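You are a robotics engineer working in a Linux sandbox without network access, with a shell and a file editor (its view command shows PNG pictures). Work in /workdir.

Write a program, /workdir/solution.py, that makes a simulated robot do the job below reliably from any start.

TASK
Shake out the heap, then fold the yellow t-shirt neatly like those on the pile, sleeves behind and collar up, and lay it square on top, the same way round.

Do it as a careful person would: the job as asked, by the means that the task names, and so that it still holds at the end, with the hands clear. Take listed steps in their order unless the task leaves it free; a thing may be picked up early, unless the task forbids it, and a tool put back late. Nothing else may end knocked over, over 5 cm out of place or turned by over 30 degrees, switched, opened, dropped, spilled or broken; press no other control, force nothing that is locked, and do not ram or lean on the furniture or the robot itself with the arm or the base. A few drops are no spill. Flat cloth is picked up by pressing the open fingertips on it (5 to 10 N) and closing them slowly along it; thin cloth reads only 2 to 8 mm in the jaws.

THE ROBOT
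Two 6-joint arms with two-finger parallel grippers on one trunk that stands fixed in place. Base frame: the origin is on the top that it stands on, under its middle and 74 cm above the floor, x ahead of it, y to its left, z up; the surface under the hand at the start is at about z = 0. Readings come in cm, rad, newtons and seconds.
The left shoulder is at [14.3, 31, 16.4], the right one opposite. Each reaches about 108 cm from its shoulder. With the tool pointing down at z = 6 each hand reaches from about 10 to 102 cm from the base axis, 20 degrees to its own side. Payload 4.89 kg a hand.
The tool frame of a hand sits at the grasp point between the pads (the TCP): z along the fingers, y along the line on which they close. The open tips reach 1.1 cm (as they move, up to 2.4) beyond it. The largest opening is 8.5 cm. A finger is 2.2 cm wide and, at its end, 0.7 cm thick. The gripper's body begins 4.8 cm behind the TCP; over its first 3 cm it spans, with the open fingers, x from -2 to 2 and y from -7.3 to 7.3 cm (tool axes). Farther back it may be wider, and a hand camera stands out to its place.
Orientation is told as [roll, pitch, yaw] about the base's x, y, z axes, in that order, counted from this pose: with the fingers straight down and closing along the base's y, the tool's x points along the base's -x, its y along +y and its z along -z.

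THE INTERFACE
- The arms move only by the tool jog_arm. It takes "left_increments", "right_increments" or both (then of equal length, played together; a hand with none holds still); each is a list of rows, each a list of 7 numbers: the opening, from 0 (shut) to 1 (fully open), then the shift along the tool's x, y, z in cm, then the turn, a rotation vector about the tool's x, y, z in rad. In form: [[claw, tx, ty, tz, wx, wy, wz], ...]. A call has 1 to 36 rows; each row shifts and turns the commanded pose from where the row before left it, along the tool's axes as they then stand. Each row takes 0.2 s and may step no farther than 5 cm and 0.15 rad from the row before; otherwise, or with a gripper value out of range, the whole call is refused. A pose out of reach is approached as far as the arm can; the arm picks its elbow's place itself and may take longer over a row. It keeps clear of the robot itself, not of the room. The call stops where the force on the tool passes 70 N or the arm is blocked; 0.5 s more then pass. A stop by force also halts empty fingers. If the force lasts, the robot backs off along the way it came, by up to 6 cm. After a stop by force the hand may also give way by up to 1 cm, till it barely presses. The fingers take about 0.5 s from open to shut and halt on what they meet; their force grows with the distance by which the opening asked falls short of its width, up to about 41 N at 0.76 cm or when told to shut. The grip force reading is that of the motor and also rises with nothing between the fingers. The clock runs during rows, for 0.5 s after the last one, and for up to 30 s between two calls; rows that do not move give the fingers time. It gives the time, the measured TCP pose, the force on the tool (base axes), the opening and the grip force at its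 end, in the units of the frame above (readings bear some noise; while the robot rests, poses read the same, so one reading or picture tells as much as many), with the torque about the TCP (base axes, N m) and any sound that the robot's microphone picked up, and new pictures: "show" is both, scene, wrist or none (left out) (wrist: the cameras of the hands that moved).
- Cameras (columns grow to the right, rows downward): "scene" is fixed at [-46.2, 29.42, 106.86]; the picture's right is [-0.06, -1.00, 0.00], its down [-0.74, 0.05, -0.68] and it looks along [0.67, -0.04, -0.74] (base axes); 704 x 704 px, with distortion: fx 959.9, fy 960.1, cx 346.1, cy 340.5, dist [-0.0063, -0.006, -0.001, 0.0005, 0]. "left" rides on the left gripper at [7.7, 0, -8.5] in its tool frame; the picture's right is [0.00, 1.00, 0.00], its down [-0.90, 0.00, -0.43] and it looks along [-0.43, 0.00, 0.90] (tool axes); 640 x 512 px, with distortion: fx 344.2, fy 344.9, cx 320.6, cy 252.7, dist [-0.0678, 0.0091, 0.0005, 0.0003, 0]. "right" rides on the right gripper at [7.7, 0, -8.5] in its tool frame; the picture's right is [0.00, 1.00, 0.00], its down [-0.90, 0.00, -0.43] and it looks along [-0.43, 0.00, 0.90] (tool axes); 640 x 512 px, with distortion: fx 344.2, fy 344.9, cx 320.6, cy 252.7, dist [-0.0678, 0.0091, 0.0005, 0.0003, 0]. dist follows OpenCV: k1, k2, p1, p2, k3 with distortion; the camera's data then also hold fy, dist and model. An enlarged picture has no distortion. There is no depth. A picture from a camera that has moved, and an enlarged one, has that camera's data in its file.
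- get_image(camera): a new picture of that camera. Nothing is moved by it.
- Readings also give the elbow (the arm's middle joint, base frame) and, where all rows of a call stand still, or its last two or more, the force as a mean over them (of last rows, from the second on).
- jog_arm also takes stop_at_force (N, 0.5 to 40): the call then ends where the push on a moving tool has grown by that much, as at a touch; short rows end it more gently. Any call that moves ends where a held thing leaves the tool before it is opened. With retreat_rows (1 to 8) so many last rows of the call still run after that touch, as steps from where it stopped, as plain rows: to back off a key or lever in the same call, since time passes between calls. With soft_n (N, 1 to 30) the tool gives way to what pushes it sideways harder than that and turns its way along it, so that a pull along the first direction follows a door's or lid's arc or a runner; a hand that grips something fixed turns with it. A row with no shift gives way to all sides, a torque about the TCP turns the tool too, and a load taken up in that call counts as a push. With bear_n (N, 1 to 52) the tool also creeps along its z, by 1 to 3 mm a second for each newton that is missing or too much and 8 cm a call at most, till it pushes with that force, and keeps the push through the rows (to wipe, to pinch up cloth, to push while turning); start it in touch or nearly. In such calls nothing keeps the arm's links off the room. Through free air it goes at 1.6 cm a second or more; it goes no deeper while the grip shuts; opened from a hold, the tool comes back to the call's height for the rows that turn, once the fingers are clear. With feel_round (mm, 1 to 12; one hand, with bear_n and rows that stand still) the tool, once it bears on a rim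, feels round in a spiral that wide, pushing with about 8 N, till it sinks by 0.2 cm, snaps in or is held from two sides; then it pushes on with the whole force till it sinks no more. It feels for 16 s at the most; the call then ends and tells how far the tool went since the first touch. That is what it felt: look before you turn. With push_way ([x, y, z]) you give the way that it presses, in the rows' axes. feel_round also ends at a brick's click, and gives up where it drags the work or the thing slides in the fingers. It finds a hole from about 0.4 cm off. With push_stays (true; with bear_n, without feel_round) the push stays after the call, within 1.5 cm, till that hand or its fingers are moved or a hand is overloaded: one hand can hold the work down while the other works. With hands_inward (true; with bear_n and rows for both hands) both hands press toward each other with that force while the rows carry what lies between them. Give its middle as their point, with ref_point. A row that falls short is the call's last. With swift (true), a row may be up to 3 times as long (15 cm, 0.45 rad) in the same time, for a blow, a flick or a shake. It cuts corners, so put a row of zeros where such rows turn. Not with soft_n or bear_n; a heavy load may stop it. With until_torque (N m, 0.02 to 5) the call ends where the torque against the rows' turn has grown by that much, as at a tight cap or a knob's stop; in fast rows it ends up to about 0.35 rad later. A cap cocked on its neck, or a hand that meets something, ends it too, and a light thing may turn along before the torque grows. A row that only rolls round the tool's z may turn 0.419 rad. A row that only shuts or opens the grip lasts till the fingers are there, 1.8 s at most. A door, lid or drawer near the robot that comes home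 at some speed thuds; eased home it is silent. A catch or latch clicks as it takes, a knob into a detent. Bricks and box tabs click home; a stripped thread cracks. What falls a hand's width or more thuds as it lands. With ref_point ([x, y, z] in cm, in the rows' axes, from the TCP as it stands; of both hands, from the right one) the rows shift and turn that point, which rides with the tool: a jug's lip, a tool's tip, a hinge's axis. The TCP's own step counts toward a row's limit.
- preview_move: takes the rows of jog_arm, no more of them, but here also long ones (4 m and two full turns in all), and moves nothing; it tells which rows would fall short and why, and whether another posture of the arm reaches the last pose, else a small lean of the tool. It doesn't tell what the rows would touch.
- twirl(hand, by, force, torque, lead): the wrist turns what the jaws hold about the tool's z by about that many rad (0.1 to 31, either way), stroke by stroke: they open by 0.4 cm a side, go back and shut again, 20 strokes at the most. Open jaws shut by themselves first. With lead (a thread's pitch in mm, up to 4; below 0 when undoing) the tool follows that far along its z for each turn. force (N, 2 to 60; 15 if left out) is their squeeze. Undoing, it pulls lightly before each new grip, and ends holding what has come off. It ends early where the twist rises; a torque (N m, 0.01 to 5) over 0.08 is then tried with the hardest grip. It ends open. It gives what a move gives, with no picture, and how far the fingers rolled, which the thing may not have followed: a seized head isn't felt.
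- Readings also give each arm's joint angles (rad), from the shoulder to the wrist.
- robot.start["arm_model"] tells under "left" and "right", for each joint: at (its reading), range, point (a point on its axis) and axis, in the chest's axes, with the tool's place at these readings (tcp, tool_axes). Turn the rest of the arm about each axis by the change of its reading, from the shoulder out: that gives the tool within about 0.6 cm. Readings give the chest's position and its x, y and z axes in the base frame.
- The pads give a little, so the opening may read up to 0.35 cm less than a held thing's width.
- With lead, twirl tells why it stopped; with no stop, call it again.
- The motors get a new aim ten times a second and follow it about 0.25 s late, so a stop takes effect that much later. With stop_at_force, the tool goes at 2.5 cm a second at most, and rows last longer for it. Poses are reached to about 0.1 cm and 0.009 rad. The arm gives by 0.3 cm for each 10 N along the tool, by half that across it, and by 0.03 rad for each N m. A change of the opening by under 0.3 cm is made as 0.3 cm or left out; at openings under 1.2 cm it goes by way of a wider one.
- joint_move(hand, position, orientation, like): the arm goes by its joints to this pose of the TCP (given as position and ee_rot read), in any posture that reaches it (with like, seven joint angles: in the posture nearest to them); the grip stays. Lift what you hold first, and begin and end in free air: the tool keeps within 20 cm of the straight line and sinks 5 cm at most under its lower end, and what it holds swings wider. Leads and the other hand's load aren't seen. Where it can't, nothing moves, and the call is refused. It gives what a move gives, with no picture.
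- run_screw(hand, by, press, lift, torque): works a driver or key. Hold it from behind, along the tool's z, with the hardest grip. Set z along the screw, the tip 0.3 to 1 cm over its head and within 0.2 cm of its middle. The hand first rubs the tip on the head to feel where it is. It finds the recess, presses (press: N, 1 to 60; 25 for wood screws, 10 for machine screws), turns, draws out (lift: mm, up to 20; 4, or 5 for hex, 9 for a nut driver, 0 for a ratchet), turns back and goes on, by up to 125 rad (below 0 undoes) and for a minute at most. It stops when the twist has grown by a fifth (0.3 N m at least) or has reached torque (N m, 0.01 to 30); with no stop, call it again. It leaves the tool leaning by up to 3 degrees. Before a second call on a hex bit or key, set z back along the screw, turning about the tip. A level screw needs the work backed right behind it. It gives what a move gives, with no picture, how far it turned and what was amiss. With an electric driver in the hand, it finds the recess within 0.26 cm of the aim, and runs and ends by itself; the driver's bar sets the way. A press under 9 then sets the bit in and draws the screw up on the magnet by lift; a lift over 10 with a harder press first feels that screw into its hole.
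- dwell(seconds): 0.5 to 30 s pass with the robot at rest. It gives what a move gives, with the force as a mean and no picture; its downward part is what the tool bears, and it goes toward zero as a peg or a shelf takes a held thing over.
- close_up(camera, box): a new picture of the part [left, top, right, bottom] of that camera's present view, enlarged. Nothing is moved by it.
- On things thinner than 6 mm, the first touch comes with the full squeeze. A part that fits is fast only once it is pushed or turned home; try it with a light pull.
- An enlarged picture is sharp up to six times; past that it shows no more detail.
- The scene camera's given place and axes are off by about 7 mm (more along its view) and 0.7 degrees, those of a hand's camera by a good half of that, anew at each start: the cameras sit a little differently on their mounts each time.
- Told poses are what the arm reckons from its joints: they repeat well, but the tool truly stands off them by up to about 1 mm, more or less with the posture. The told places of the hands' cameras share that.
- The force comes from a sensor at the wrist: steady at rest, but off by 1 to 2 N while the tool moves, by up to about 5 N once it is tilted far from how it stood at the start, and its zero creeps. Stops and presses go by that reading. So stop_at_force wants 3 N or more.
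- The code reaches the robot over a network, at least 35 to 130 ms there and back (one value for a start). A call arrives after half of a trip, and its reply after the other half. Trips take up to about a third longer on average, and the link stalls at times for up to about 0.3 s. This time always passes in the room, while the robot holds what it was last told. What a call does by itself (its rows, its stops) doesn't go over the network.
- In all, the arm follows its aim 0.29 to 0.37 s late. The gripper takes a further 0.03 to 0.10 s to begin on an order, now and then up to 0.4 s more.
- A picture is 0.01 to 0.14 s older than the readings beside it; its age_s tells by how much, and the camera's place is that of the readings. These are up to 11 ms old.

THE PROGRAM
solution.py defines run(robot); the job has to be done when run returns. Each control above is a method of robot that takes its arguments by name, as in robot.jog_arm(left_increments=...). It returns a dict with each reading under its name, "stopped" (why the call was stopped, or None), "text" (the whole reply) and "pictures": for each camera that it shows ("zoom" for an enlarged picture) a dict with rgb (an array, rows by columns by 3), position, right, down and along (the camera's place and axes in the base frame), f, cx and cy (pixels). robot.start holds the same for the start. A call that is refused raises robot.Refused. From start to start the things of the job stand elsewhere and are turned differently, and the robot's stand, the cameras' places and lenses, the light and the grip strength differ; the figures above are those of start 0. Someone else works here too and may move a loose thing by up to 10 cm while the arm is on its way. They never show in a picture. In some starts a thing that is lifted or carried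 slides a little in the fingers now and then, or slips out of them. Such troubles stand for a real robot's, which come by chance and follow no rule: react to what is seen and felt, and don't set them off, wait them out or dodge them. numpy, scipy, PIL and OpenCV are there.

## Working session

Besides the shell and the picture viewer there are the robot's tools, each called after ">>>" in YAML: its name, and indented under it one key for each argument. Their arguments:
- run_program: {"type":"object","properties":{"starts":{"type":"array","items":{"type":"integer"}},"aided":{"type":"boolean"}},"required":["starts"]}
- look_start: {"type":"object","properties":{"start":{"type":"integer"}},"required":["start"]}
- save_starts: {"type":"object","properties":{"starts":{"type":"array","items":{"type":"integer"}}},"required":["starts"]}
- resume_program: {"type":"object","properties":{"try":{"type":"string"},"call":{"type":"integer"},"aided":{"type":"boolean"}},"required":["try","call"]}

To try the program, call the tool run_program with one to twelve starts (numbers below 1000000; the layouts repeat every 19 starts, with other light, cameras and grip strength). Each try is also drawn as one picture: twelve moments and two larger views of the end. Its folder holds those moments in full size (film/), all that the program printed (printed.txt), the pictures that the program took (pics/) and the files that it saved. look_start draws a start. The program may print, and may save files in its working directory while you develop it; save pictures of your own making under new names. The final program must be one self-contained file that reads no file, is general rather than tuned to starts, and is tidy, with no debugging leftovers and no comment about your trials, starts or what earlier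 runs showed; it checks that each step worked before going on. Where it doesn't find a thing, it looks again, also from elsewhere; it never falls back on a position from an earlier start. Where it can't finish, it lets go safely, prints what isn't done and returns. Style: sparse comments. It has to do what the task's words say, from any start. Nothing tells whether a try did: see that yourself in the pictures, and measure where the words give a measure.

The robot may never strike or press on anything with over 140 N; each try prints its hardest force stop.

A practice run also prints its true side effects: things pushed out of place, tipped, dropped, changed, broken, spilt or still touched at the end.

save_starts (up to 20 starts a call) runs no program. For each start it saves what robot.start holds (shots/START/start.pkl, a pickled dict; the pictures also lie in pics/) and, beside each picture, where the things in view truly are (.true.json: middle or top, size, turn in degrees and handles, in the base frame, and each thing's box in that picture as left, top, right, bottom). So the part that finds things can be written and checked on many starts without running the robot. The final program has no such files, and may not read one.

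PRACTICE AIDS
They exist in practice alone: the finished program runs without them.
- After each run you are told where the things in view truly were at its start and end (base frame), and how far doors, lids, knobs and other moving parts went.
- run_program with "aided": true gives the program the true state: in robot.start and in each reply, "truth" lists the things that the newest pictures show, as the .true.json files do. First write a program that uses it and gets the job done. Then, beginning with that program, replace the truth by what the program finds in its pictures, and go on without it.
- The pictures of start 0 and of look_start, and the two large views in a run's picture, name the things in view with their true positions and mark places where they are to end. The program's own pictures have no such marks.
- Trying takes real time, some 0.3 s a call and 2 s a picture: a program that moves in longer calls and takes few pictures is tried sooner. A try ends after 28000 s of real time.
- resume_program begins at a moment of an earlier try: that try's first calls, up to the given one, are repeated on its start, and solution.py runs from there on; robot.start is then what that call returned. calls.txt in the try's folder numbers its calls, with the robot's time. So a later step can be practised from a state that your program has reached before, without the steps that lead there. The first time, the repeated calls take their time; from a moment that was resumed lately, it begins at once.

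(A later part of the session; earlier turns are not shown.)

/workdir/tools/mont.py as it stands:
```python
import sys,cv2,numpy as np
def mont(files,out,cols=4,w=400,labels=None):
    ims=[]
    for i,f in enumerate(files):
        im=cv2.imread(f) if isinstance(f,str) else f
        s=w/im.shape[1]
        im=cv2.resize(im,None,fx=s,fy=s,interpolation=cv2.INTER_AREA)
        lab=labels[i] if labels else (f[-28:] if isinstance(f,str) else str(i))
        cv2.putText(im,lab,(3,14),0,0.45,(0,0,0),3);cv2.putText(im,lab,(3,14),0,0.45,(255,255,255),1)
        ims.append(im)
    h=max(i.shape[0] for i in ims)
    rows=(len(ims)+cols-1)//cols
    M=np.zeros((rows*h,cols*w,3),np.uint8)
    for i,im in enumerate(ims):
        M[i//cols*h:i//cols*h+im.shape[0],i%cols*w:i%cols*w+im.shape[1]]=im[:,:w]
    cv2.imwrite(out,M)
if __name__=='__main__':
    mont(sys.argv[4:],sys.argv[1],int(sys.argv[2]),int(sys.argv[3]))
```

```bash
cd /workdir && sed -n 1,420p src/c_job.py
```

```text
# ---------------------------------------------------------------- the job

SIDE = {"left": 1, "right": -1}
TAPER = 1.0  # the hem half is folded narrower, so that it stays hidden under the front
PARK = {"left": (vec(32, 32, 58), tool(-20, 5), 0.5), "right": (vec(38, -22, 38), tool(10, -5), 0.5)}


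class Grip:
    """A pinch from above: where, with which tool axes, how it sweeps inward while it shuts, and how high the cloth and its support are."""

    def __init__(self, centre, axes, inward, sweep=0.0, height=0.7, floor=0.0):
        self.centre, self.axes, self.inward, self.sweep, self.height, self.floor = centre, axes, inward, sweep, height, floor

    def over(self):
        return at(self.centre, self.height + 1) - 11 * self.axes[:, 2], self.axes, 0.5

    def down(self, opening=4.2):
        rise = self.height + 0.2 + 1.1 * abs(self.axes[2, 0]) + opening / 2 * abs(self.axes[2, 1])
        return at(self.centre, rise) - tip_reach(opening) * self.axes[:, 2], self.axes, opening / FULL_OPENING

    def way(self):
        low = tips(at(self.centre, self.floor + 0.3), self.axes, 0.5)
        return [self.over(), blend(self.over(), low, 0.6), low]


def closing_along(way, slack=(0, -20, 20), leans=(0, -15, 15, -30, 30, -42, 42)):
    """Cost and axes of tools that close about along a level direction."""
    yaws = [(abs(off), wrap(heading(way) + off + flip)) for off in slack for flip in (-90, 90)]
    return [(off / 30 + abs(lean) / 25 + abs(yaw) / 300, tool(yaw, lean)) for off, yaw in yaws for lean in leans]


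class Job:
    def __init__(self, robot):
        self.hands = Hands(robot)
        self.lane, self.laid = 19.0, np.zeros((2, 2))

    # ------------------------------------------------------------ looking

    def view(self, hand, z=0.6):
        return Plan(self.hands.picture(hand), z, self.hands.walls)

    def withdraw(self):
        H = self.hands
        if any(H.claw[h] < 0.25 for h in HANDS):
            H.play({h: [(*H.pose(h)[:2], max(0.35, H.claw[h]))] for h in HANDS})
        low = [h for h in HANDS if H.position(h)[2] < 11]
        if low:
            H.play(H.trace({h: [(H.position(h) - 4 * H.axes(h)[:, 2] + 2 * UP,), (H.position(h) - 7 * H.axes(h)[:, 2] + 5 * UP,)] for h in low}))

    def look(self, z=0.6):
        """The shirt from above, with both hands out of the way."""
        H = self.hands
        self.withdraw()
        shirt = None
        for hand, x, y, lean in (("left", 42, self.lane - 1, -14), ("left", 40, 34, -20), ("right", 42, -14, -20), ("left", 42, 12, -30)):
            H.travel({hand: (vec(x, y, 50), tool(0, lean), 1.0), OTHER[hand]: PARK[OTHER[hand]]})
            shirt = self.view(hand, z).cloth() or shirt
            if shirt and shirt.whole:
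                break
        if not shirt:
            raise Trouble("the yellow shirt is not to be seen")
        keep(H, shirt, "look")  #dbg
        if H.pile and self.pile_moved(shirt.plan):
            self.find_pile()
        return shirt

    def pile_moved(self, plan):
        pile = self.hands.pile
        top = plan.coloured()
        return top and np.mean(pile.outside(np.c_[plan.raised(top.points, pile.shape.plan.z), np.zeros(len(top.points))]) > 2) > 0.05

    def aim(self, hands, target, height, offsets=((0, 0), (6, 0), (6, 6), (11, 0), (11, 8))):
        """Puts a hand's camera about above a place, with the fingers out of the picture's middle; tells which hand."""
        H, found = self.hands, []
        for hand in hands:
            options = []
            for offset in offsets:
                for yaw in (0, 30, -30, 60, -60, 90, -90):
                    for lean in (-12, -24):
                        R = tool(yaw, lean)
                        p = at(target + offset, height) - R @ vec(7.7, 0, -8.5)
                        options.append((np.linalg.norm(offset) / 4 + abs(yaw) / 90 + abs(lean + 12) / 30, [(p, R, 1.0)]))
            ways, room = H.choose({hand: options}, 3)
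            found.append((room, hand, ways[hand][0]))
            if room > 2:
                break
        _, hand, pose = max(found, key=lambda f: f[0])
        H.travel({hand: pose})
        return hand

    def pile_top(self, near):
        """The top shirt of the pile, seen from right above."""
        H = self.hands
        z = H.pile.shape.plan.z if H.pile else 6.0
        for _ in range(3):
            self.aim(["right"], near, 44 + z)
            top = self.view("right", z).coloured()
            if not top:
                return None
            near = top.middle
            if top.whole and np.linalg.norm(near - top.plan.eye[:2]) < 15:
                break
        return top

    def find_pile(self, near=None):
        H = self.hands
        near = H.pile.frame.origin if H.pile else near
        for place in ([] if near is None else [near]) + [vec(24, -22), vec(36, -34), vec(36, -4)]:
            top = self.pile_top(place)
            if top:
                break
        else:
            raise Trouble("the pile is not to be seen")
        if not H.pile:
            H.travel({"right": (H.position("right") + vec(6, 17, 0), H.axes("right"), 1.0)})
            aside = self.view("right", top.plan.z).coloured()
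            if not aside or np.linalg.norm(aside.middle - top.middle) > 5:
                raise Trouble("the pile is not to be seen from two sides")
            top = Plan(top.plan.picture, height_of(top, aside), H.walls).coloured() or top
        H.pile = Pile(top)
        keep(H, top, "pile")  #dbg
        print("pile", H.pile.frame.origin.round(1), round(heading(H.pile.frame.axis), 1), np.round([H.pile.length, H.pile.width, H.pile.top], 1))  #dbg
        self.lane = float(np.clip(self.pile_edge(21, 29) + 29.5, 18.5, max(18.5, min(26, H.walls[1] - 35.5))))

    def pile_edge(self, near, far):
        """How far to the left the pile reaches between two values of x."""
        outline = self.hands.pile.shape.outline
        return outline[(outline[:, 0] > near) & (outline[:, 0] < far), 1].max(initial=-30)

    def survey(self):
        H = self.hands
        H.travel({"left": (vec(42, 20, 54), tool(0, -12), 1.0), "right": PARK["right"]})
        picture = H.picture("left")
        H.walls = Plan(picture, 0, H.walls).walls()
        print("walls", H.walls.round(1))  #dbg
        plan = Plan(picture, 5, H.walls)
        heap, pile = plan.cloth(), plan.coloured()
        self.find_pile(pile and pile.middle)
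        return heap or self.look(5)

    # ------------------------------------------------------------ gripping

    def plan(self, options, enough=2.0, others=()):
        """Of each hand's (cost, way, grip) options the best, as ways and grips; where that is tight, other sets are tried."""
        best = None
        for choices in chain([options], others):
            ways, room = self.hands.choose(choices, enough)
            if not best or room > best[0] + 0.3:
                best = room, ways, {h: next(o[2] for o in choices[h] if o[1] is ways[h]) for h in choices}
            if room > 0.3:
                break
        if best[0] < -0.3:
            raise Trouble("the arms cannot reach there")
        return best[1:]

    def pinch(self, grips, opening=4.2, force=8):
        """Presses the open fingertips on the cloth and shuts them slowly; a miss is tried again farther in."""
        H = self.hands
        H.travel({h: grip.over() for h, grip in grips.items()})
        for _ in range(3):
            H.go({h: [grip.down(opening)] for h, grip in grips.items()}, 3.5)
            shut = np.r_[np.zeros(4), np.linspace(0, 1, 7)[1:], 1, 1]
            rows = {h: [(H.position(h) + 0.06 * (i % 2) * H.axes(h)[:, 0] + at(grip.inward, 0) * grip.sweep * lead, H.axes(h), (1 - k) * opening / FULL_OPENING)
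                        for i, (k, lead) in enumerate(zip(shut, np.r_[shut[1:], 1]))] for h, grip in grips.items()}
            if not H.play(rows, bear_n=force):
                H.play({h: [H.pose(h)[:2] + (0,)] for h in grips})
            note(H, "pinched")  #dbg
            grips = {h: Grip(g.centre + 0.6 * g.inward, g.axes, g.inward, 0.6 * g.sweep, g.height) for h, g in grips.items() if H.width(h) < 0.15}
            if not grips:
                return
            H.go({h: [(H.position(h) - 2 * H.axes(h)[:, 2], None, 0.5)] for h in grips})
            opening += 0.4
        raise Trouble("the fingers did not catch the cloth")

    def carry(self, ways, step=3.5):
        """Goes along the ways from where the hands are shut in them, and pauses where they open."""
        shut = [i for i, pose in enumerate(next(iter(ways.values()))) if pose[2] == 0]
        first, last = shut[0], shut[-1] + 1
        self.hands.go({h: way[first:last] for h, way in ways.items()}, step)
        note(self.hands, "carried")  #dbg
        self.hands.go({h: [way[last], (None,), *way[last + 1:]] for h, way in ways.items()}, 3)

    def shake(self, hands, depth):
        H = self.hands
        H.play({h: [(H.position(h) - depth * k * UP, H.axes(h), 0) for k in (1, 0, 1, 0, 0)] for h in hands}, swift=True)

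    def take_heap(self, heap):
        """Takes the heap by its top, or presses on it and pinches if it is low; tells with which hand."""
        H = self.hands
        for _ in range(4):
            middle = heap.middle
            hand = "right" if middle[1] < 28 else "left"
            tools = [(lean / 25 + abs(yaw - 20) / 60, tipped(tool(yaw), middle - vec(6, 42 * SIDE[hand]), lean))
                     for yaw, lean in product((20, 50, -10, -40), (0, 12, 24, 36))]
            floor = H.pile.top * (H.pile.outside(at(middle, 0)) < 2)
            H.travel({OTHER[hand]: PARK[OTHER[hand]]})
            way = self.plan({hand: [(cost, [(at(middle, floor + 9.5) - k * R[:, 2], R, 0.7) for k in (9, 0)], None) for cost, R in tools]})[0][hand]
            H.travel({hand: (way[0][0] + 8 * UP, way[0][1], 1.0)})
            seen = self.view(hand, 5).cloth()
            keep(H, seen, "heap")  #dbg
            if seen and np.linalg.norm(seen.middle - middle) < 5:
                H.go({hand: way})
                H.play({hand: [(*H.pose(hand)[:2], 0)]})
                note(H, "top")  #dbg
                if not H.holds(hand):
                    grips = [(cost, Grip(middle, R, vec(0, 0), height=floor + 4, floor=floor)) for cost, R in tools]
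                    self.pinch(self.plan({hand: [(cost, grip.way(), grip) for cost, grip in grips]})[1], force=6)
                return hand
            heap = self.look(5)
        raise Trouble("the heap does not stay where it was seen")

    def corner_options(self, hand, shirt, corner, extra=0.0):
        inward = shirt.inward(corner, 5)
        tools = closing_along(perp(inward), (0, -25, 25, -50, 50, 75, -75), (0, -20, 20, -35, 35))
        grips = [(cost + extra, Grip(corner + 2.5 * inward, R, inward, height=1.0)) for cost, R in tools]
        return [(cost, grip.way() + [(vec(45, 20 * SIDE[hand], 35), *self.hoist(hand)[0][1:])], grip) for cost, grip in grips]

    def take_corner(self, hand, shirt, merit):
        """Pinches a corner of the outline that has a high merit and is within reach; tells where."""
        merit = merit + 1.5 * np.minimum(shirt.sharpness(10), 1.3)
        peaks = np.flatnonzero(merit == ndimage.maximum_filter1d(merit, 33, mode="wrap"))
        options = [o for i in peaks[np.argsort(-merit[peaks])][:3]
                   for o in self.corner_options(hand, shirt, shirt.outline[i], 1.5 * (merit.max() - merit[i]))]
        grips = self.plan({hand: options})[1]
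        self.pinch(grips, 4.5)
        return grips[hand].centre

    def take_pair(self, shirt):
        """Pinches two corners far apart, but not the two that the shirt was last laid by; tells whether there were such."""
        pairs = [np.array(pair) for pair in permutations(shirt.corners(), 2) if pair[0][1] > pair[1][1] + 10]
        spans = [np.linalg.norm(pair[0] - pair[1]) * (np.linalg.norm(pair - self.laid, axis=1).max() > 8) for pair in pairs]
        wide = [pairs[i] for i in np.argsort(spans)[::-1][:4] if spans[i] > max(42, max(spans) - 5)]
        print("    pairs", [(p.round(1).tolist(), np.linalg.norm(p[0] - p[1]).round(1)) for p in wide])  #dbg
        options = ({h: self.corner_options(h, shirt, corner) for h, corner in zip(HANDS, pair)} for pair in wide)
        try:
            grips = self.plan(next(options), others=options)[1]
        except (Trouble, StopIteration):
            return False
        self.pinch(grips, 4.5)
        return True

    # ------------------------------------------------------------ shaking out

    @staticmethod
    def hoist(hand):
        return [(vec(45, 5, 35), tool(-30 * SIDE[hand], 10), 0), (vec(47, 3, 66), tool(-50 * SIDE[hand], 45), 0)]

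    def pass_on(self, holder, taker, short=False):
        """Hangs the shirt up, shakes it and lays it in a line; the taker pinches the far end. Tells the line's length."""
        H, s, free = self.hands, SIDE[taker], OTHER[holder]
        ways = {holder: [(None,), H.backed(holder, 14)] + self.hoist(holder)}
        if H.claw[free] == 0:
            ways[free] = [(H.position(free) - 6 * H.axes(free)[:, 2], None, 0.6), blend(H.pose(free), PARK[free], 0.7), PARK[free]]
        H.go(ways)
        self.shake([holder], 12)
        high, low = tool(-55 * SIDE[holder], 45), tool(-20 * SIDE[holder])
        if s < 0:
            way = [(vec(49, -11, 55), high), (vec(47, 37, 3.5), low)]
        elif short:
            way = [(vec(45, 18, 50), high), (vec(45, 14, 36), turned(high, low, 0.3)), (vec(51, -16, 3.5), low)]
        else:
            way = [(vec(44, 24, 55), high), (vec(52, -24, 3.5), low)]
        H.go({holder: way})
        note(H, "laid")  #dbg
        held = H.position(holder)[:2]
        if holder == taker:
            self.withdraw()
        H.travel({taker: (vec(50, 6 + 14 * s, 42), tool(0, -15), 1.0)})
        shirt = self.view(taker, 1.0).cloth()
        if not shirt:
            raise Trouble("the yellow shirt is not where it was laid")
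        keep(H, shirt, "line")  #dbg
        reach = np.linalg.norm(shirt.outline - held, axis=1)
        end = self.take_corner(taker, shirt, reach - 0.12 * shirt.outline[:, 0])
        print("    length", np.linalg.norm(end - held).round(1))  #dbg
        return np.linalg.norm(end - held)

    def lay_across(self):
        """Lifts the shirt by the two corners held, draws it taut, shakes it and lays it out towards the far side."""
        H = self.hands
        span = min(np.linalg.norm(H.position("left") - H.position("right")), 52)
        left = float(np.clip(self.pile_edge(15, 34) + 43, 37, max(37, H.walls[1] - 17)))
        H.go({h: [H.backed(h, 10), (vec(44, left - 3 - span * (s < 0), 50), tool(-50 * s, 10), 0)] for h, s in SIDE.items()})
        H.play(H.trace({"right": [(vec(44, left - 58, 50),)]}, 1), stop_at_force=4)
        note(H, "taut")  #dbg
        span = H.position("left")[1] - H.position("right")[1] - 1
        self.shake(HANDS, 10)
        options = {}
        for h, s in SIDE.items():
            y, end = left - span * (s < 0), H.walls[0] - 10.5
            options[h] = []
            for (first, x), yaw, last in product(((-25, 25), (-25, 28), (-10, 31)), (30, 10), (25, 10)):
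                near = tipped(tool(-30 * s), (1, 0), first)
                way = [(vec(x, y - 3, 37), near, 0), (vec(x + 2, y - 3, 30), near, 0), (vec(end, y, 3.5), tipped(tool(-yaw * s), (1, 0), last), 0)]
                way.insert(2, blend(way[1], way[2], 0.7))
                options[h].append(((x - 25) / 2 + abs(yaw - 30) / 40 + abs(last - 25) / 30, way, None))
        H.go(self.plan(options, 1.5)[0])
        note(H, "across")  #dbg
        self.laid = np.array([H.position(h)[:2] for h in HANDS])

    def shake_out(self, hand):
        """From the corner that this hand holds to the lowest one, till the two lie far apart; then out onto the table."""
        for _ in range(3):
            if self.pass_on(hand, OTHER[hand]) > 39:
                break
            hand = OTHER[hand]
        self.lay_across()

    def lay_by_shoulders(self, shirt, ends, half):
        """Lifts the shirt by its shoulders, shakes it and draws it down with the collar near; tells whether they were in reach."""
        H = self.hands

        def pose(s, x, z, lean=0):
            return vec(x, self.lane + s * (half - 0.5), z), tipped(tool(-90 * s, 0.4 * z * (s < 0)), (1, 0), lean), 0

        options = {}
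        for h, s in SIDE.items():
            inward = shirt.inward(ends[s], 3)
            options[h] = []
            for off, lean in product((0, -20, 20, -40, 40), (0, 15, -15, 30, -30)):
                grip = Grip(ends[s] + 0.9 * inward, tool(heading(inward) - 90 * s + off, lean), inward)
                options[h].append((abs(off) / 20 + abs(lean) / 25, grip.way() + [pose(s, 40, 50)], grip))
        try:
            grips = self.plan(options)[1]
        except Trouble:
            return False
        self.pinch(grips, force=7)
        H.go({h: [H.backed(h, 10), pose(s, 40, 52)] for h, s in SIDE.items()})
        self.shake(HANDS, 8)
        far = H.walls[0] - 10
        H.go({h: [pose(s, far, 49, 15), pose(s, 35, 28, -5), pose(s, 24, 15, -25), pose(s, 22, 7, -35)] for h, s in SIDE.items()})
        note(H, "flat")  #dbg
        return True

    def lay_by_hem(self, corners):
        """Lifts the shirt by its hem, shakes it and draws it out from the robot, so that collar and sleeves trail flat."""
        H = self.hands
        hem = Frame(corners[-1], -perp(corners[1] - corners[-1]))
        inset = max(2.0, (max(corners[1][0], corners[-1][0]) - H.walls[0] + 6.5) / hem.axis[0])

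        def pose(s, x, z, lean, half=14.2, claw=0):
            return tips(vec(x, self.lane + s * half, z), tipped(tool(0, lean), (0, 1), 0.5 * z * (s < 0)), claw)

        options = {}
        for h, s in SIDE.items():
            centre = corners[s] - inset * hem.axis - 0.7 * s * hem.side
            grips = [(abs(off) / 20 + lean / 30, Grip(centre, tool(heading(hem.axis) + off, lean), -s * hem.side, 2.1))
                     for off, lean in product((0, 15, -15), (0, 15, 21, 27, 34))]
            options[h] = [(cost, grip.way(), grip) for cost, grip in grips]
        self.pinch(self.plan(options)[1])
        length, end = HEM[0] - inset, H.walls[0] - 3.5 - inset
        H.go({h: [H.backed(h, 10), pose(s, 36, length + 8, -10)] for h, s in SIDE.items()})
        self.shake(HANDS, 8)
        # The opened fingers brush outward, which lays the gripped corners flat.
        self.carry({h: [pose(s, 17.5, length + 6, -28), pose(s, 18, length + 1.5, -28), pose(s, 36, 25, 0), pose(s, end - 3, 5, 28), pose(s, end, 1.5, 32),
                        pose(s, end, 1.5, 32, claw=0.3), pose(s, end, 1.5, 32, 18.5, 0.3), pose(s, end - 5, 9, 32, 18.5, 0.3)] for h, s in SIDE.items()}, 4.8)

    def spread(self, shirt, anew):
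        """Works on the shirt till it lies flat on its front with the collar near; gives its shape and frame."""
        H, last = self.hands, []
        for turn in range(14):
            neck = shirt.area > 600 and find_neck(shirt)
            face_up = shoulders = None
            if neck:
                frame, side = neck
                a, b = frame.local(shirt.blots).T
                face_up = np.sum((a > 4) & (a < 22) & (np.abs(b) < 9)) > 8 * Plan.SCALE ** 2
                flat = not face_up and (last[-1:] == ["hem"] if turn else not anew) and lies_flat(shirt, frame)
                if flat and abs(heading(flat.axis)) < 10 and abs(flat.origin[1] - self.lane) < 4:
                    return shirt, flat
                shoulders = last[-1:] != ["shoulders"] and find_shoulders(shirt, frame, side)
            hem = last[-2:] != ["hem", "hem"] and find_hem(shirt)
            if H.now["time_s"] > 300: raise Trouble("enough")  #dbg
            last.append(None)
            if face_up:
                # Which hand holds which sleeve decides the face that comes to lie up.
                side = side or -1
                hand = "left" if side < 0 else "right"
                self.take_corner(hand, shirt, -np.linalg.norm(shirt.outline - frame.place(mirrored(CUFF, side)), axis=1))
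                self.shake_out(hand)
            elif hem and last[-2:-1] != ["hem"] and (not neck or abs(heading(frame.axis)) < 30):
                self.lay_by_hem(hem)
                last[-1] = "hem"
            elif shoulders and self.lay_by_shoulders(shirt, *shoulders):
                last[-1] = "shoulders"
            elif hem:
                self.lay_by_hem(hem)
                last[-1] = "hem"
            elif self.take_pair(shirt):
                self.lay_across()
            elif shirt.area < 340 or H.pile.outside(at(shirt.middle, 0)) < 2:
                self.pass_on(self.take_heap(shirt), "left", short=True)
                self.shake_out("left")
            else:
                self.take_corner("left", shirt, np.linalg.norm(shirt.outline - shirt.middle, axis=1) + 0.2 * shirt.outline[:, 1])
                self.shake_out("left")
            shirt = self.look()
        raise Trouble("the shirt would not lie flat")

    # ------------------------------------------------------------ folding

    @staticmethod
    def turning(frame, s, line, edges, sleeve):
        """Options for taking the shirt's side at one of the (cost, place) edges and turning it over the line b = s * line."""
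        out, options = s * frame.side, []
        tools = [(cost, R, 2.1) for cost, R in closing_along(out, (0, -20, 20, -40, 40), (0, -15, 15, -30, 30) if sleeve else (0, 15, 21, 27))]
        if sleeve:
            tools += [(cost + 3, R, 0.0) for cost, R in closing_along(frame.axis, (0,), (0, -20, 20))]
        low = (2.3 if sleeve else 1.6) + 0.8 * (s > 0)
        for (cost, R, sweep), (extra, edge) in product(tools, edges):
            grip = Grip(edge - (1.0 if sweep else 2.2) * out, R, -out, sweep, 1.2 if sleeve else 0.7)
            r = (grip.centre - frame.origin) @ out - sweep - line
            crease = grip.centre - (sweep + r) * out
            r = max(r, 3.5)
            arc = [(r * np.cos(f), 1.2 + (0.7 if sleeve else 0.85) * r * np.sin(f)) for f in np.radians([30, 60, 90, 120, 150])]
            arc += [(-r - 0.3, low + 0.5), (-r, low)]
            for share in (1, 0.5, 0):
                way = [tips(at(crease + u * out, z), tipped(R, out, share * roll)) for (u, z), roll in zip(arc, (-5, 0, 8, 16, 24, 32, 35))]
```

```bash
cd /workdir && sed -n 420,600p src/c_job.py; cat src/dbg.py; cat src/x0.py src/x3.py
```

```text
                way = [tips(at(crease + u * out, z), tipped(R, out, share * roll)) for (u, z), roll in zip(arc, (-5, 0, 8, 16, 24, 32, 35))]
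                # The opened fingers brush on, which lays the gripped edge flat.
                way += [tips(at(crease - (r + u) * out, low + z), way[-1][1], 0.3) for u, z in ((0, 0), (3, 0.5), (4, 8))]
                options.append((cost + (1 - share) * (1 if sleeve else 3) + extra, grip.way() + way, grip))
        return options

    def fold_side(self, shirt, frame, s, line):
        """Turns one side with its sleeve over."""
        H = self.hands
        a, b = frame.local(shirt.outline).T
        b = s * b
        end = min(np.median(a[(a > 35) & (np.abs(b) < line)]) - 2.5, (H.walls[0] - 7.5 - frame.place((0, s * HEM[1]))[0]) / frame.axis[0])
        tip = np.argmax(np.where(a < 26, b - 0.4 * a, -99))
        cuff = [(0.5 * k, shirt.outline[np.argmax(np.where((a < 26) & (a >= a[tip] + k), b - 0.4 * a, -99))]) for k in (0, 2, 4.5)]
        sleeve = self.turning(frame, s, line, cuff, True)
        hem = self.turning(frame, s, line - TAPER, [(0, frame.place((end, s * b[np.abs(a - end) < 1].max())))], False)
        ways, grips = self.plan({"left": sleeve, "right": hem}, 1.3, [{"left": hem, "right": sleeve}, {"left": sleeve}])
        for h in ways: print("   ", h, grips[h].centre.round(1), euler(grips[h].axes), euler(ways[h][-1][1]))  #dbg
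        self.pinch(grips)
        self.carry(ways)

    def fold_sides(self, shirt, frame):
        line = self.hands.pile.width / 2 - 1.4
        for s in (-1, 1):
            self.fold_side(shirt, frame, s, line)
            for last in (False, False, True):
                shirt = self.look(1.3)
                if s < 0:
                    frame = shirt.fit(frame, np.vstack([COLLAR[COLLAR[:, 1] > -8], BODY[BODY[:, 1] > 0]]))
                a, b = frame.local(shirt.outline).T
                edge, excess = s * b[(s * b > 0) & (a > 6) & (a < a.max() - 4)], (s * b).max() - line
                print("    side", s, "edge", np.percentile(edge, [0, 50, 100]).round(1), "hem", a.max().round(1))  #dbg
                if np.median(edge) < line - 2.5 or a.max() < 41 or excess > 1.8 and last:
                    raise Trouble("a side did not fold over neatly")
                if excess <= 1.8:
                    break
                tuck = self.turning(frame, s, line, [(0, shirt.outline[np.argmax(s * b * (shirt.outline[:, 0] < self.hands.walls[0] - 7.5))])], True)
                self.hands.travel({"left": PARK["left"]})
                ways, grips = self.plan({"left": tuck}, 1.3, [{"right": tuck}])
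                self.pinch(grips)
                self.carry(ways)
        return shirt, frame

    def fold_up(self, shirt, frame):
        """Carries the hem over towards the collar."""
        H = self.hands
        a, b = frame.local(shirt.points).T
        middle = b[a > a.max() - 8].mean()
        hems = {s: np.percentile(a[s * (b - middle) > 3], 99) for s in (1, -1)}
        inset = max(1.7, max(hems.values()) - (H.walls[0] - 6.3 - frame.origin[0]) / frame.axis[0])
        options = {}
        for h, s in SIDE.items():
            edge = np.percentile(s * b[np.abs(a - hems[s] + inset) < 2], 99)
            centre = frame.place((hems[s] - inset, s * (edge - 1.2)))
            grips = [(abs(off) / 20 + lean / 30 + roll / 12, Grip(centre, tipped(tool(heading(frame.axis) + off, lean), -s * frame.side, roll), -s * frame.side, 0.5, 1.6))
                     for off, lean, roll in product((0, 15, -15), (20, 27, 34), (0, 8, 14))]
            options[h] = [(cost, grip.way(), grip) for cost, grip in grips]
        grips = self.plan(options)[1]
        travel = 2 * (HEM[0] - H.pile.length - inset) - 6.2
        held = {h: frame.local(grip.centre + grip.sweep * grip.inward) for h, grip in grips.items()}
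        half = (held["left"][1] - held["right"][1]) / 2
        for h, s in SIDE.items():
            end = vec(held[h][0] - travel, s * half + b[(a > 5) & (a < 20)].mean())
            options[h] = []
            for off, lean, roll in product((0, 15, -15), (15, 0, -15, -30), (0, 10, 18)):
                Q = tipped(tool(heading(frame.axis) + off, lean), -s * frame.side, roll)
                way = [tips(at(frame.place(held[h] + (end - held[h]) * (1 - np.cos(np.pi * u)) / 2), 1.5 + 3 * u + 0.3 * travel * np.sin(np.pi * u)),
                            turned(grips[h].axes, Q, u)) for u in np.linspace(0, 1, 7)[1:]]
                way += [tips(at(frame.place(end + (k, 0)), z), Q, 0.3) for k, z in ((0, 4.5), (0, 10), (4, 14))]
                options[h].append((abs(off) / 20 + (15 - lean) / 30 + roll / 30, way, None))
        ways = self.plan(options, 1.5)[0]
        self.pinch(grips, force=10)
        self.carry(ways)
        packet = self.look(2.0)
        a, b = frame.local(packet.points).T
        print("    packet a", np.percentile(a, [0, 99.5]).round(1), "b", np.percentile(b, [1, 99]).round(1), "hem-nose", [(hems[s] - np.percentile(a[np.abs(b - 7 * s) < 2], 98)).round(1) for s in hems], "inset", inset)  #dbg
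        if abs(np.ptp(a) - H.pile.length + 1) > 4.5 or np.ptp(b) > H.pile.width + 2.5:
            raise Trouble("the hem did not fold up neatly")
        return packet

    # ------------------------------------------------------------ stacking

    def stack(self, packet, frame, half=7.2):
        """Lifts the packet by its fold and drapes it backwards over the pile, which turns its front up."""
        H = self.hands
        self.find_pile()
        pile = H.pile
        a, b = frame.local(packet.points).T
        middle = np.percentile(b, [2, 98]).mean()
        fold = {s: np.percentile(a[np.abs(b - middle - s * half) < 1.5], 99) for s in (1, -1)}
        grips = {h: Grip(frame.place((fold[s] - 1, middle + s * half)), tool(heading(frame.axis) - 90 * s, 12), -frame.axis, 1.5, 2.8) for h, s in SIDE.items()}
        front, rear = pile.length / 2, 2.1 - pile.length / 2
        steps = ((front + 6, 24, 0), (front + 3.5, 20.5, 0.2), (front - 4.5, 17.5, 0.5), (-1.5, 12, 0.85), (rear + 3, 7, 1), (rear, 3.2, 1))
        options = {}
        for h, s in SIDE.items():
            b = s * half + 0.7 * middle
            upright, options[h] = tool(heading(pile.frame.axis) - 90 * s, 12), []
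            for twist, (lean, way) in product((0, -20, 20), [(0, 0), *product((18, 35, 50), range(-180, 180, 20))]):
                R = tipped(tool(heading(pile.frame.axis) - 90 * s + twist), direction(way), lean)
                poses = [tips(at(pile.frame.place((a, b)), pile.top + z), turned(upright, R, u)) for a, z, u in steps]
                poses += [tips(at(pile.frame.place((rear + a, b)), pile.top + z), R, 0.3) for a, z in ((0, 3.2), (-1, 7.5), (1.5, 14))]
                options[h].append((abs(twist) / 25 + lean / 30, poses, None))
        ways = self.plan(options)[0]
        print("    place", [euler(ways[h][-1][1]) for h in HANDS])  #dbg
        self.pinch(grips, 4.6, 9)
        H.go({h: [tips(at(g.centre - k * frame.axis, z), g.axes) for k, z in ((3, 10), (6, 20), (3, pile.top + 24))] for h, g in grips.items()}, 3.5)
        H.go({h: ways[h][:2] for h in HANDS}, 3.5)
        H.picture("left"); tell(H)  #dbg
        self.carry({h: ways[h][2:] for h in HANDS}, 3)
        H.go({h: [(H.position(h) + vec(7, 7, 14), None, 1.0)] for h in HANDS})

    def check_stack(self):
        H, pile = self.hands, self.hands.pile
        H.travel({"left": PARK["left"]})
        pile.top += 3.5
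        shirt = self.view(self.aim(["right"], pile.frame.origin, pile.top + 42), pile.top - 2).cloth()
        if not shirt:
            raise Trouble("the shirt is not on the pile")
        keep(H, shirt, "end")  #dbg
        seen = np.percentile(pile.frame.local(shirt.outline), [1, 99], axis=0)
        off = seen - np.outer((-0.5, 0.5), (pile.length, pile.width))
        print("    edges off (rear, right / front, left)", off.round(1).tolist(), "fill", round(shirt.area / np.prod(seen[1] - seen[0]), 2))  #dbg
        if np.abs(off).max() > 2.5:
            raise Trouble("the shirt does not lie square on the pile")

    # ------------------------------------------------------------ the whole job

    def let_go(self):
        """Lowers what is held to the table before the hands open."""
        H = self.hands
        high = [h for h in HANDS if H.holds(h) and H.position(h)[2] > 12]
        try:
            if high:
                H.go({h: [(vec(46, H.position(h)[1], H.position(h)[2]),), (vec(48, H.position(h)[1], 8),)] for h in high})
        except Trouble:
            pass
        self.withdraw()

    def attempt(self, keep_hold, anew):
        H = self.hands
        holders = [h for h in HANDS if H.holds(h)]
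        if holders and keep_hold:
            self.shake_out(holders[0])
        else:
            self.let_go()
        shirt, frame = self.fold_sides(*self.spread(self.look() if H.pile else self.survey(), anew))
        self.stack(self.fold_up(shirt, frame), frame)
        self.check_stack()


def run(robot):
    job, reasons = Job(robot), [None, ""]
    global TAPER; TAPER = (0.8, 1.8)[int(robot.start["right_position"][0] * 100) % 2]; print("taper", TAPER)  #dbg
    for _ in range(8):
        try:
            job.attempt("slipped" in reasons[-1], reasons[-1] == reasons[-2])
            print("The yellow shirt lies folded on the pile.")
            return
        except (Trouble, robot.Refused) as trouble:
            reasons.append(str(trouble))
            print("Trying again:", trouble)
            note(job.hands, "trouble")  #dbg
            if job.hands.now["time_s"] > 240: break  #dbg
    print("Not done: the shirt is not folded on the pile, because", reasons[-1])
    job.let_go()


import pickle, time
T0 = time.time()
COUNT = [0]
def euler(R): return Rotation.from_matrix(R @ DOWN).as_euler("xyz", degrees=True).round(0)
def note(H, tag):
    L = H.now
    print(f"[{time.time()-T0:.0f}|{L['time_s']:.0f}] {tag}", *[f"{h[0]}{np.round(L[h+'_position'],1).tolist()} F{L[h+'_force']} w{L[h+'_width']}" for h in HANDS])
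def tell(H):
    for t in H.truth or []:
        if t["name"].startswith("yellow"):
            print("    truth H", t["own_corners"][:2], "S", t["own_corners"][2:], "N", t["neck"], "open", t["lies_open"], "top", t["top_z"], *(("box", t["corners"]) if t["lies_open"] < 0.33 and t["centre"][2] > 6 else ()))
        if t["name"].startswith("folded blue") and t["centre"] != getattr(H, "blue", None):
            H.blue = t["centre"]; print("    truth blue", t["centre"], t["yaw"] + 90)
def keep(H, shape, tag):
    if not shape: return
    COUNT[0] += 1
    plan = shape.plan
    name = f"v{COUNT[0]:02d}_{tag}"
    pickle.dump(dict(plan.picture, truth=H.truth, walls=H.walls), open(name + ".pkl", "wb"))
    im = np.clip(plan.colour * 190, 0, 255).astype(np.uint8)[..., ::-1].copy()
    cv2.polylines(im, [plan.pixel(shape.outline).round().astype(np.int32)], True, (0, 160, 0), 1)
    if H.pile:
        box = H.pile.frame.place(np.array([(1, 1), (1, -1), (-1, -1), (-1, 1)]) * (H.pile.length / 2, H.pile.width / 2))
        cv2.polylines(im, [plan.pixel(plan.lowered(box, plan.z if tag == "end" else H.pile.top)).round().astype(np.int32)], True, (255, 0, 255), 1)
    for t in H.truth or []:
        if t["name"].startswith("yellow"):
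            for s, p in zip("HHSSN", t["own_corners"] + [t["neck"]]):
                u = plan.pixel(np.array(p[:2])).round().astype(int)
                cv2.circle(im, tuple(u.tolist()), 2, (255, 0, 0), -1); cv2.putText(im, s, tuple((u + 3).tolist()), 0, 0.45, (255, 0, 0), 1)
    cv2.imwrite(name + ".png", im[30:450, 160:780])
    print(f"  {name} area {shape.area:.0f}"); tell(H)
def why(H, paths):
    N = "base sh up el fore w1 w2 w3 palm cam box heel tips".split(); r = Arm.RADII; best = (99,)
    x, y = H.walls + (-1.5, 1.2)
    rails = np.array([[(*end, z), (x, y, z)] for end in ((x, -90), (-50, y)) for z in (13, 17)])
    F = {h: H.follow(h, [paths.get(h) or [H.pose(h)]]) for h in HANDS}
    def see(g, *tag):
        nonlocal best
        i = int(np.argmin(g))
        if g[i] < best[0]: best = (round(float(g[i]), 1), *tag, i)
    for h in paths:
        L = F[h][0][0]
        for k in range(1, 13):
            see((H.walls + (-1, 1.5) - L[:, k, :, :2] - r[k]).min((1, 2)), h, "wall", N[k]); see(gap(L[:, k:k+1], r[k:k+1], rails, np.full(4, 3.0)), h, "rail", N[k]); see(gap(L[:, k:k+1], r[k:k+1], MAST, MAST_RADII), h, "mast", N[k])
            if H.pile: see((H.pile.outside(L[:, k, :1] + np.linspace(0, 1, 5)[:, None] * (L[:, k, 1:] - L[:, k, :1])) - r[k]).min(1), h, "pile", N[k])
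            if 3 <= k < 11: see((L[:, k, :, 2] - r[k]).min(1) + 1.5, h, "table", N[k])
            if k >= 6: see(gap(L[:, k:k+1], r[k:k+1] + Arm.GUARD[k - 6], L[:, :3], r[:3]), h, "own", N[k])
            if k >= 8: see(gap(L[:, k:k+1], r[k:k+1], L[:, 4:5], r[4:5]), h, "ownfore", N[k])
        see(F[h][1] + 0.05, h, "joint/reach")
    A, B = F["left"][0][0], F["right"][0][0]
    if H.apart(A, B) < best[0]:
        for a in range(13):
            for b in range(13):
                see(gap(A[:, a:a+1], r[a:a+1], B[:, b:b+1], r[b:b+1]) - 3, "arms", N[a] + "-" + N[b])
    return best


def setup(robot, folder, pile_file="v01_pile.pkl", z=5.7):
    job = Job(robot); H = job.hands
    pic = pickle.load(open(f"/workdir/runs/{folder}/{pile_file}", "rb"))
    H.walls = pic["walls"]
    H.pile = Pile(Plan(pic, z, H.walls).coloured())
    job.lane = float(np.clip(job.pile_edge(21, 29) + 29.5, 18.5, max(18.5, min(26, H.walls[1] - 35.5))))
    for h in HANDS:
        if H.width(h) < 1.0: H.claw[h] = 0
    print("lane", job.lane, "pile", H.pile.frame.origin)
    return job, H

def snap(H, cam, tag, box=None):
    COUNT[0] += 1
    p = H.picture(cam, box); name = f"v{COUNT[0]:02d}_{tag}"
    cv2.imwrite(name + ".png", p["rgb"][..., ::-1]); pickle.dump(p, open(name + ".pkl", "wb"))

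def flipflop(job, shirt, ends, half, lateral, there=True):
    H = job.hands
    def pose(s, x, z, lean=0, claw=0):
        R = tool(25 * s * -1) if lateral else tool(-90 * s)
        return tips(vec(x, job.lane + s * (half - (2.2 if lateral else 0.5)), z), tipped(tipped(R, (0, 1), 0.4 * z * (s < 0)), (1, 0), lean), claw)
    options = {}
    for h, s in SIDE.items():
        inward = shirt.inward(ends[s], 3)
        options[h] = []
        for off, lean in product((0, -20, 20) if lateral else (0, -20, 20, -40, 40), (-35, -42, -25, -12, 0) if lateral else (0, 15, -15, 30, -30)):
            grip = Grip(ends[s] + (1.6 if lateral else 0.9) * inward, tool(heading(inward) - (0 if lateral else 90 * s) + off, lean), inward)
            options[h].append((abs(off) / 20 + abs(lean + 30 * lateral) / 25, grip.way() + [pose(s, 40, 50)], grip))
    grips = job.plan(options)[1]
    for h in HANDS: print(h, grips[h].centre.round(1), euler(grips[h].axes))
    job.pinch(grips, force=7)
    L = HEM[0] - 0.58 * (half - NECK[1]) - (1.4 if lateral else 0.8)
    W = H.walls[0]
    H.go({h: [H.backed(h, 10), pose(s, 36, L + 8, -5)] for h, s in SIDE.items()})
    job.shake(HANDS, 8)
    if there:
        H.go({h: [pose(s, 17, L + 5, -25), pose(s, 17.5, L + 1, -25), pose(s, 36, 22, 0), pose(s, W - 10, 4.5, 25), pose(s, W - 7, 2, 30)] for h, s in SIDE.items()})
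        snap(H, "scene", "out")
        H.go({h: [pose(s, W - 11, 12, 20), pose(s, W - 14, L + 6, 10)] for h, s in SIDE.items()})
        snap(H, "scene", "hang")
    H.go({h: [pose(s, W - 8, L + 5, 25), pose(s, W - 8, L + 1.5, 25), pose(s, 36, 21, -10), pose(s, 22, 5, -35), pose(s, 17.5, 1.8, -42)] for h, s in SIDE.items()})
    note(H, "flat")
    snap(H, "scene", "held")
    H.go({h: [pose(s, 17.5, 1.8, -42, 0.3), (None,), pose(s, 15.5, 1.8 + 2 * lateral, -48, 0.3), pose(s, 19, 10, -40, 0.3)] for h, s in SIDE.items()}, 3)


def run(robot):
    job, H = setup(robot, "022_start33" if robot.start["left_position"][1] < 19 else "022_start19")
    for lateral in (False, True):
        shirt = job.look()
        neck = find_neck(shirt)
        if not neck: print("no neck"); return
        lies_flat(shirt, neck[0])
        found = find_shoulders(shirt, *neck)
        print("shoulders", found)
        flipflop(job, shirt, *found, lateral)
    shirt = job.look()
    neck = find_neck(shirt)
    if neck: lies_flat(shirt, neck[0])
```

```bash
cd /workdir && ls runs | tail -30; cat tools/lg.sh tools/ends.py tools/looks.py tools/ed.py; cat tools/dry.py | head -80
```

```text
012_start14
013_start14
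014_start14
015_start14
016_start14
017_start14
018_start0
018_start11
018_start17
018_start18
018_start3
018_start6
019_start11
019_start14
019_start17
019_start2
019_start3
019_start7
020_start7
021_start7
022_start19
022_start22
022_start24
022_start28
022_start31
022_start33
022_start35
022_start37
023_start33
024_start19
#!/bin/bash
for d in "$@"; do echo "== $d"; grep -v "choose\|truth\|^left_\|^right_\|^left $\|^right\|^rig\|^left$\|  v[0-9][0-9]_pile\|_heap" runs/$d/printed.txt | sed 's/np.float64//g; s/array//g; s/ F\[/F[/g; s/, /,/g' | cut -c1-${W:-150}; done
import sys, glob, pickle; sys.path.insert(0,'/workdir/tools')
from geo import *
import re
from mont import mont
ims=[]; labs=[]
for r in sys.argv[1:]:
    fs=sorted(glob.glob(r+'/v*_end.pkl'))
    if not fs: continue
    txt=open(r+'/printed.txt').read()
    m=re.findall(r'^pile \[ *([-\d.]+) +([-\d.]+) *\] ([-\d.]+)',txt,re.M)[-1]; cx,cy,ang=map(float,m)
    for f in fs[-1:]:
        res=18
        im=ortho(load(f),cx-18,cx+18,cy-18,cy+18,res,7.6,grid=False).astype(np.float32)
        im=np.clip(im*(215/max(np.percentile(im,97),1)),0,255).astype(np.uint8)
        c=im.shape[0]/2
        im=cv2.warpAffine(im,cv2.getRotationMatrix2D((c,c),-ang,1),im.shape[:2])
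        for d,col in ((0,(255,0,255)),(1.5,(0,160,0))):
            cv2.rectangle(im,(int(c-(10.75+d)*res),int(c-(12.2+d-0.3)*res)),(int(c+(10.75+d)*res),int(c+(12.2+d-0.3)*res)),col,1)
        ims.append(im); labs.append(r)
mont(ims,'/workdir/view/ends.png',min(3,len(ims)),600,labs)
import sys,glob,cv2,numpy as np; sys.path.insert(0,'/workdir/tools')
from mont import mont
n=int(sys.argv[1]); ims=[];labs=[]
for r in sys.argv[2:]:
    fs=sorted(glob.glob(f'/workdir/runs/{r}/v*_look.png'))[-n:]
    for f in fs:
        ims.append(cv2.imread(f)[10:360,20:440]); labs.append(r[-7:]+' '+f[-12:-9])
    for k in range(n-len(fs)): ims.append(np.zeros((350,420,3),np.uint8)); labs.append('')
mont(ims,'/workdir/view/looks.png',n,min(420,2000//n),labs)
class Ed:
    def __init__(s,p): s.p='/workdir/src/'+p; s.t=open(s.p).read()
    def rep(s,a,b):
        assert s.t.count(a)==1,(a,s.t.count(a)); s.t=s.t.replace(a,b); return s
    def between(s,a,b,new):
        assert s.t.count(a)==1,(a,s.t.count(a))
        i=s.t.index(a); j=s.t.index(b,i) if b else len(s.t); s.t=s.t[:i]+new+s.t[j:]; return s
    def save(s): open(s.p,'w').write(s.t)
"""dry.py starts... : runs solution.py on a kinematic stand-in with an idealised shirt."""
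import sys,os,pickle,json,glob,time,io,contextlib,traceback; sys.path.insert(0,'/workdir/tools')
from fake import *
S=module(); os.makedirs('/tmp/fk',exist_ok=True); os.chdir('/tmp/fk'); S.keep=lambda *a:None; S.note=lambda *a:None
WALL={**{k:55.5 for k in (7,9,10,11,12,13,14,17,18)},**{k:65.3 for k in (1,3,4,5,6,8,15,16)},0:75,2:75}
GUESS={5:((26,-28),-15),7:((15,-21.4),-7),9:((20,-28),-25)}
def layout(s):
    T={t['name']:t for f in glob.glob(f'/workdir/shots/{s}/pics/*.true.json') for t in json.load(open(f))['things']}
    b=T.get('folded blue t-shirt'); c,d=(b['centre'][:2],b['yaw']+90) if b else GUESS[s]
    return np.array(T['yellow t-shirt']['centre'][:2]),S.Frame(c,S.direction(d))
Y=(160,120,25); BW=float(os.environ.get('BW',21.5))
half=np.array([S.NAPE,(1.2,3),S.NECK,S.SHOULDER,S.CUFF,S.CUFF_END,S.ARMPIT,S.HEM-(2,0)]); full=np.vstack([half,half[::-1]*(1,-1)])
def one(s):
    heap,PF=layout(s); st=dict(cloth=[heap+9*S.direction(a) for a in range(0,360,20)],z=5,n=0)
    def draw(F):
        w=WALL[s]; out=[([(63.7,-90),(64.3,-90),(64.3,90),(63.7,90)],0,(100,90,80)),([(0,w-.3),(70,w-.3),(70,w+.3),(0,w+.3)],0,(100,90,80))]
        out.append((PF.place([(-12.2,-10.75),(10,-10.75),(12.2,-5.5),(11,0),(12.2,5.5),(10,10.75),(-12.2,10.75)]),6.2,(50,75,130)))
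        out.append((PF.place([(11.5,0)+r*S.direction(a) for r,A in ((6,range(100,261,10)),(6.6,range(260,99,-10))) for a in A]),6.2,(40,60,104)))
        return out+[(st['cloth'],st['z'],Y)]
    F=Fake(S,s,draw); J=S.Job
    class T(J):
        def shake(self,hands,d):
            J.shake(self,hands,d)
            if len(hands)==1: st['pending']=hands[0]
        def view(self,hand,z=0.6):
            h=st.pop('pending',None)
            if h:
                E=self.hands.position(h)[:2] if self.hands.claw[h]==0 else np.array([51,-16.]); st['n']+=1
                w=S.unit(np.array([2,-48.]) if E[1]>10 else np.array([-7,48.])); G=S.Frame(E,w)
                st['cloth']=G.place([(0,2),(10,9),(26,11),(27,0),(26,-11),(10,-9),(0,-2)] if st['n']==1 else [(0,1),(35,10),(50,-2),(35,-10),(0,-1)] if st['n']==2 else [(0,1),(25,10),(40,5),(53,7),(51,-8),(30,-10),(0,-1)]); st['z']=1
            return J.view(self,hand,z)
        def lay_across(self):
            J.lay_across(self); L,R=[(self.hands.position(h)+2.4*self.hands.axes(h)[:,2])[:2] for h in S.HANDS]
            G=S.Frame(L+(0,2),S.direction(S.heading(R-L)-S.heading(S.mirrored(S.HEM,-1)-S.CUFF))).moved(*-S.CUFF)
            st['cloth']=G.place(np.vstack([half[:5],[S.mirrored(S.HEM,-1)],half[6::-1]*(1,-1)]))
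        def lay_by_shoulders(self,*a):
            r=J.lay_by_shoulders(self,*a); st['cloth']=S.Frame((11,self.lane),S.direction(4)).place(full); return r
        def lay_by_hem(self,*a):
            J.lay_by_hem(self,*a); st['G']=S.Frame((14.5,self.lane),S.direction(0)); ab=st['ab']=S.along(np.vstack([full,full[:1]]),.3); ab[ab[:,0]>44.9,0]=46.5; ab[:,1]=np.clip(ab[:,1],-BW,BW); st['cloth']=st['G'].place(ab)
        def fold_side(self,sh,fr,s_,line):
            J.fold_side(self,sh,fr,s_,line); ab=st['ab']=S.along(st['ab'],.3); ab[:,1]=s_*np.minimum(s_*ab[:,1],9.5); st['cloth']=st['G'].place(ab)
        def look(self,z=.6):
            if z==2: st['ab'][:,0]=np.minimum(st['ab'][:,0],22.5); st['cloth']=st['G'].place(st['ab']); st['z']=2
            return J.look(self,z)
        def check_stack(self,*a):
            st['cloth']=PF.place([(-12,-10.5),(12,-10.5),(12,10.5),(-12,10.5)]); st['z']=8; return J.check_stack(self,*a)
    for name in 'survey take_heap pass_on lay_across lay_by_shoulders lay_by_hem fold_side fold_up stack check_stack'.split():
        def wrapd(f,name=name):
            def g(self,*a,**k): print(f'@{F.st["time_s"]:.0f} {name}'); return f(self,*a,**k)
            return g
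        setattr(T,name,wrapd(getattr(T,name)))
    S.Job=T; t=time.time()
    try: S.run(F)
    except Exception: traceback.print_exc(file=sys.stdout)
    finally: S.Job=J
    print('lane',round(st['G'].origin[1],1) if 'G' in st else None,'time',round(F.st['time_s']),'cpu',round(time.time()-t))
quiet='-q' in sys.argv
for s in [int(a) for a in sys.argv[1:] if a!='-q']:
    print('=====',s); buf=io.StringIO()
    with contextlib.redirect_stdout(buf): one(s)
    at=''
    for l in buf.getvalue().splitlines():
        if not quiet: print(l); continue
        if l.startswith('@'): at=l; continue
        if 'choose' in l and float(l.split()[2])>0.9 and float(l.split()[4])<6: continue
        if l.startswith('    ') and 'choose' not in l and 'File' not in l: continue
        print(at,l)
```

```bash
cd /workdir && ls runs/023_start33 runs/024_start19 && W=220 tools/lg.sh 023_start33 024_start19 | head -80
```

```text
runs/023_start33:
calls.txt
film
film.png
pics
printed.txt
solution.py
v01_look.pkl
v01_look.png
v02_out.pkl
v02_out.png
v03_hang.pkl
v03_hang.png
v04_held.pkl
v04_held.png
v05_look.pkl
v05_look.png
v06_out.pkl
v06_out.png
v07_hang.pkl
v07_hang.png
v08_held.pkl
v08_held.png
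v09_look.pkl
v09_look.png

runs/024_start19:
calls.txt
film
film.png
pics
printed.txt
solution.py
v01_look.pkl
v01_look.png
v02_out.pkl
v02_out.png
v03_hang.pkl
v03_hang.png
v04_held.pkl
v04_held.png
== 023_start33
lane 18.5 pile [ 14.64556375 -20.44981397]
  v01_look area 1052
    neck fits [0.46,0.7,0.35]
    flat? sides 5.99 hem [30.  39.9] sleeves -26.9 23.1 [36.5 24.7] -40.5
shoulders ({-1: ([31.16134932,11.65073298]),1: ([48.37974786,32.54182399])},(13.33))
left [48.9 31.8] [   0.   15. -148.]
[655|86] pinched l[48.7,31.6,2.8]F[1.6,-1.4,7.2] w0.82 r[32.2,11.4,2.6]F[1.1,-0.8,6.4] w0.23
[825|103] flat l[19.0,31.4,3.7]F[0.1,-4.2,-0.7] w0.23 r[18.8,5.8,3.8]F[0.4,-0.4,0.4] w0.23
  v05_look area 1525
    neck fits [0.34,0.92,0.99]
    flat? sides 0.93 hem [45.7 47. ] sleeves -18.4 21.3 [11.3 18.3] -0.5
shoulders ({1: ([15.12531722,32.05693137]),-1: ([15.19232865, 4.75260519])},(13.33))
left [16.6 31.6] [ -0.  42. -18.]
[951|121] pinched l[17.5,31.2,2.7]F[-0.6,-6.6,7.1] w0.76 r[17.4,5.7,2.7]F[0.1,4.1,8.7] w0.36
[1100|138] flat l[19.1,29.6,3.7]F[0.5,-3.1,-0.5] w0.36 r[19.1,7.4,3.6]F[0.0,-0.2,0.8] w0.33
  v09_look area 1411
    neck fits [0.74,0.91,0.92]
== 024_start19
lane 26.0 pile [ 23.04964831 -15.42807517]
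  v01_look area 1029
    neck fits [0.35,0.69,0.23]
    flat? sides 6.20 hem [30.1 41.7] sleeves -26.5 21.4 [37.5 28.3] -46.1
shoulders ({-1: ([30.85453779,15.45758408]),1: ([50.15903674,34.61072128])},(13.33))
left [50.5 33.8] [   0.   15. -159.]
[858|100] pinched l[50.3,33.6,2.9]F[-0.5,0.3,6.8] w0.61 r[31.8,15.1,2.7]F[1.3,-0.5,6.5] w0.68
[1057|118] flat l[19.0,38.9,3.8]F[-0.4,-0.9,1.1] w0.29 r[19.0,13.3,3.7]F[-0.3,0.1,0.8] w0.29
stopped: stopped in row 4 (left hand): the arm was blocked (arm near the robot's body); the commanded pose is now the measured one
fell short 9.1 time_s: 120.3

Traceback (most recent call last):
  File "solution.py",line 1378,in run
    flipflop(job,shirt,*found,lateral)
    ~~~~~~~~^^^^^^^^^^^^^^^^^^^^^^^^^^^^^
  File "solution.py",line 1366,in flipflop
    H.go({h: [pose(s,17.5,1.8,-42,0.3),(None,),pose(s,15.5,1.8 + 2 * lateral,-48,0.3),pose(s,19,10,-40,0.3)] for h,s in SIDE.items()},3)
    ~~~~^^^^^^^^^^^^^^^^^^^^^^^^^^^^^^^^^^^^^^^^^^^^^^^^^^^^^^^^^^^^^^^^^^^^^^^^^^^^^^^^^^^^^^^^^^^^^^^^^^^^^^^^^^^^^^^^^^^^^^^^^^^^^^^^^^^^^^^^^^^^^^^^^
  File "solution.py",line 328,in go
    raise Trouble("an arm was held up")
<run_path>.Trouble: an arm was held up
```

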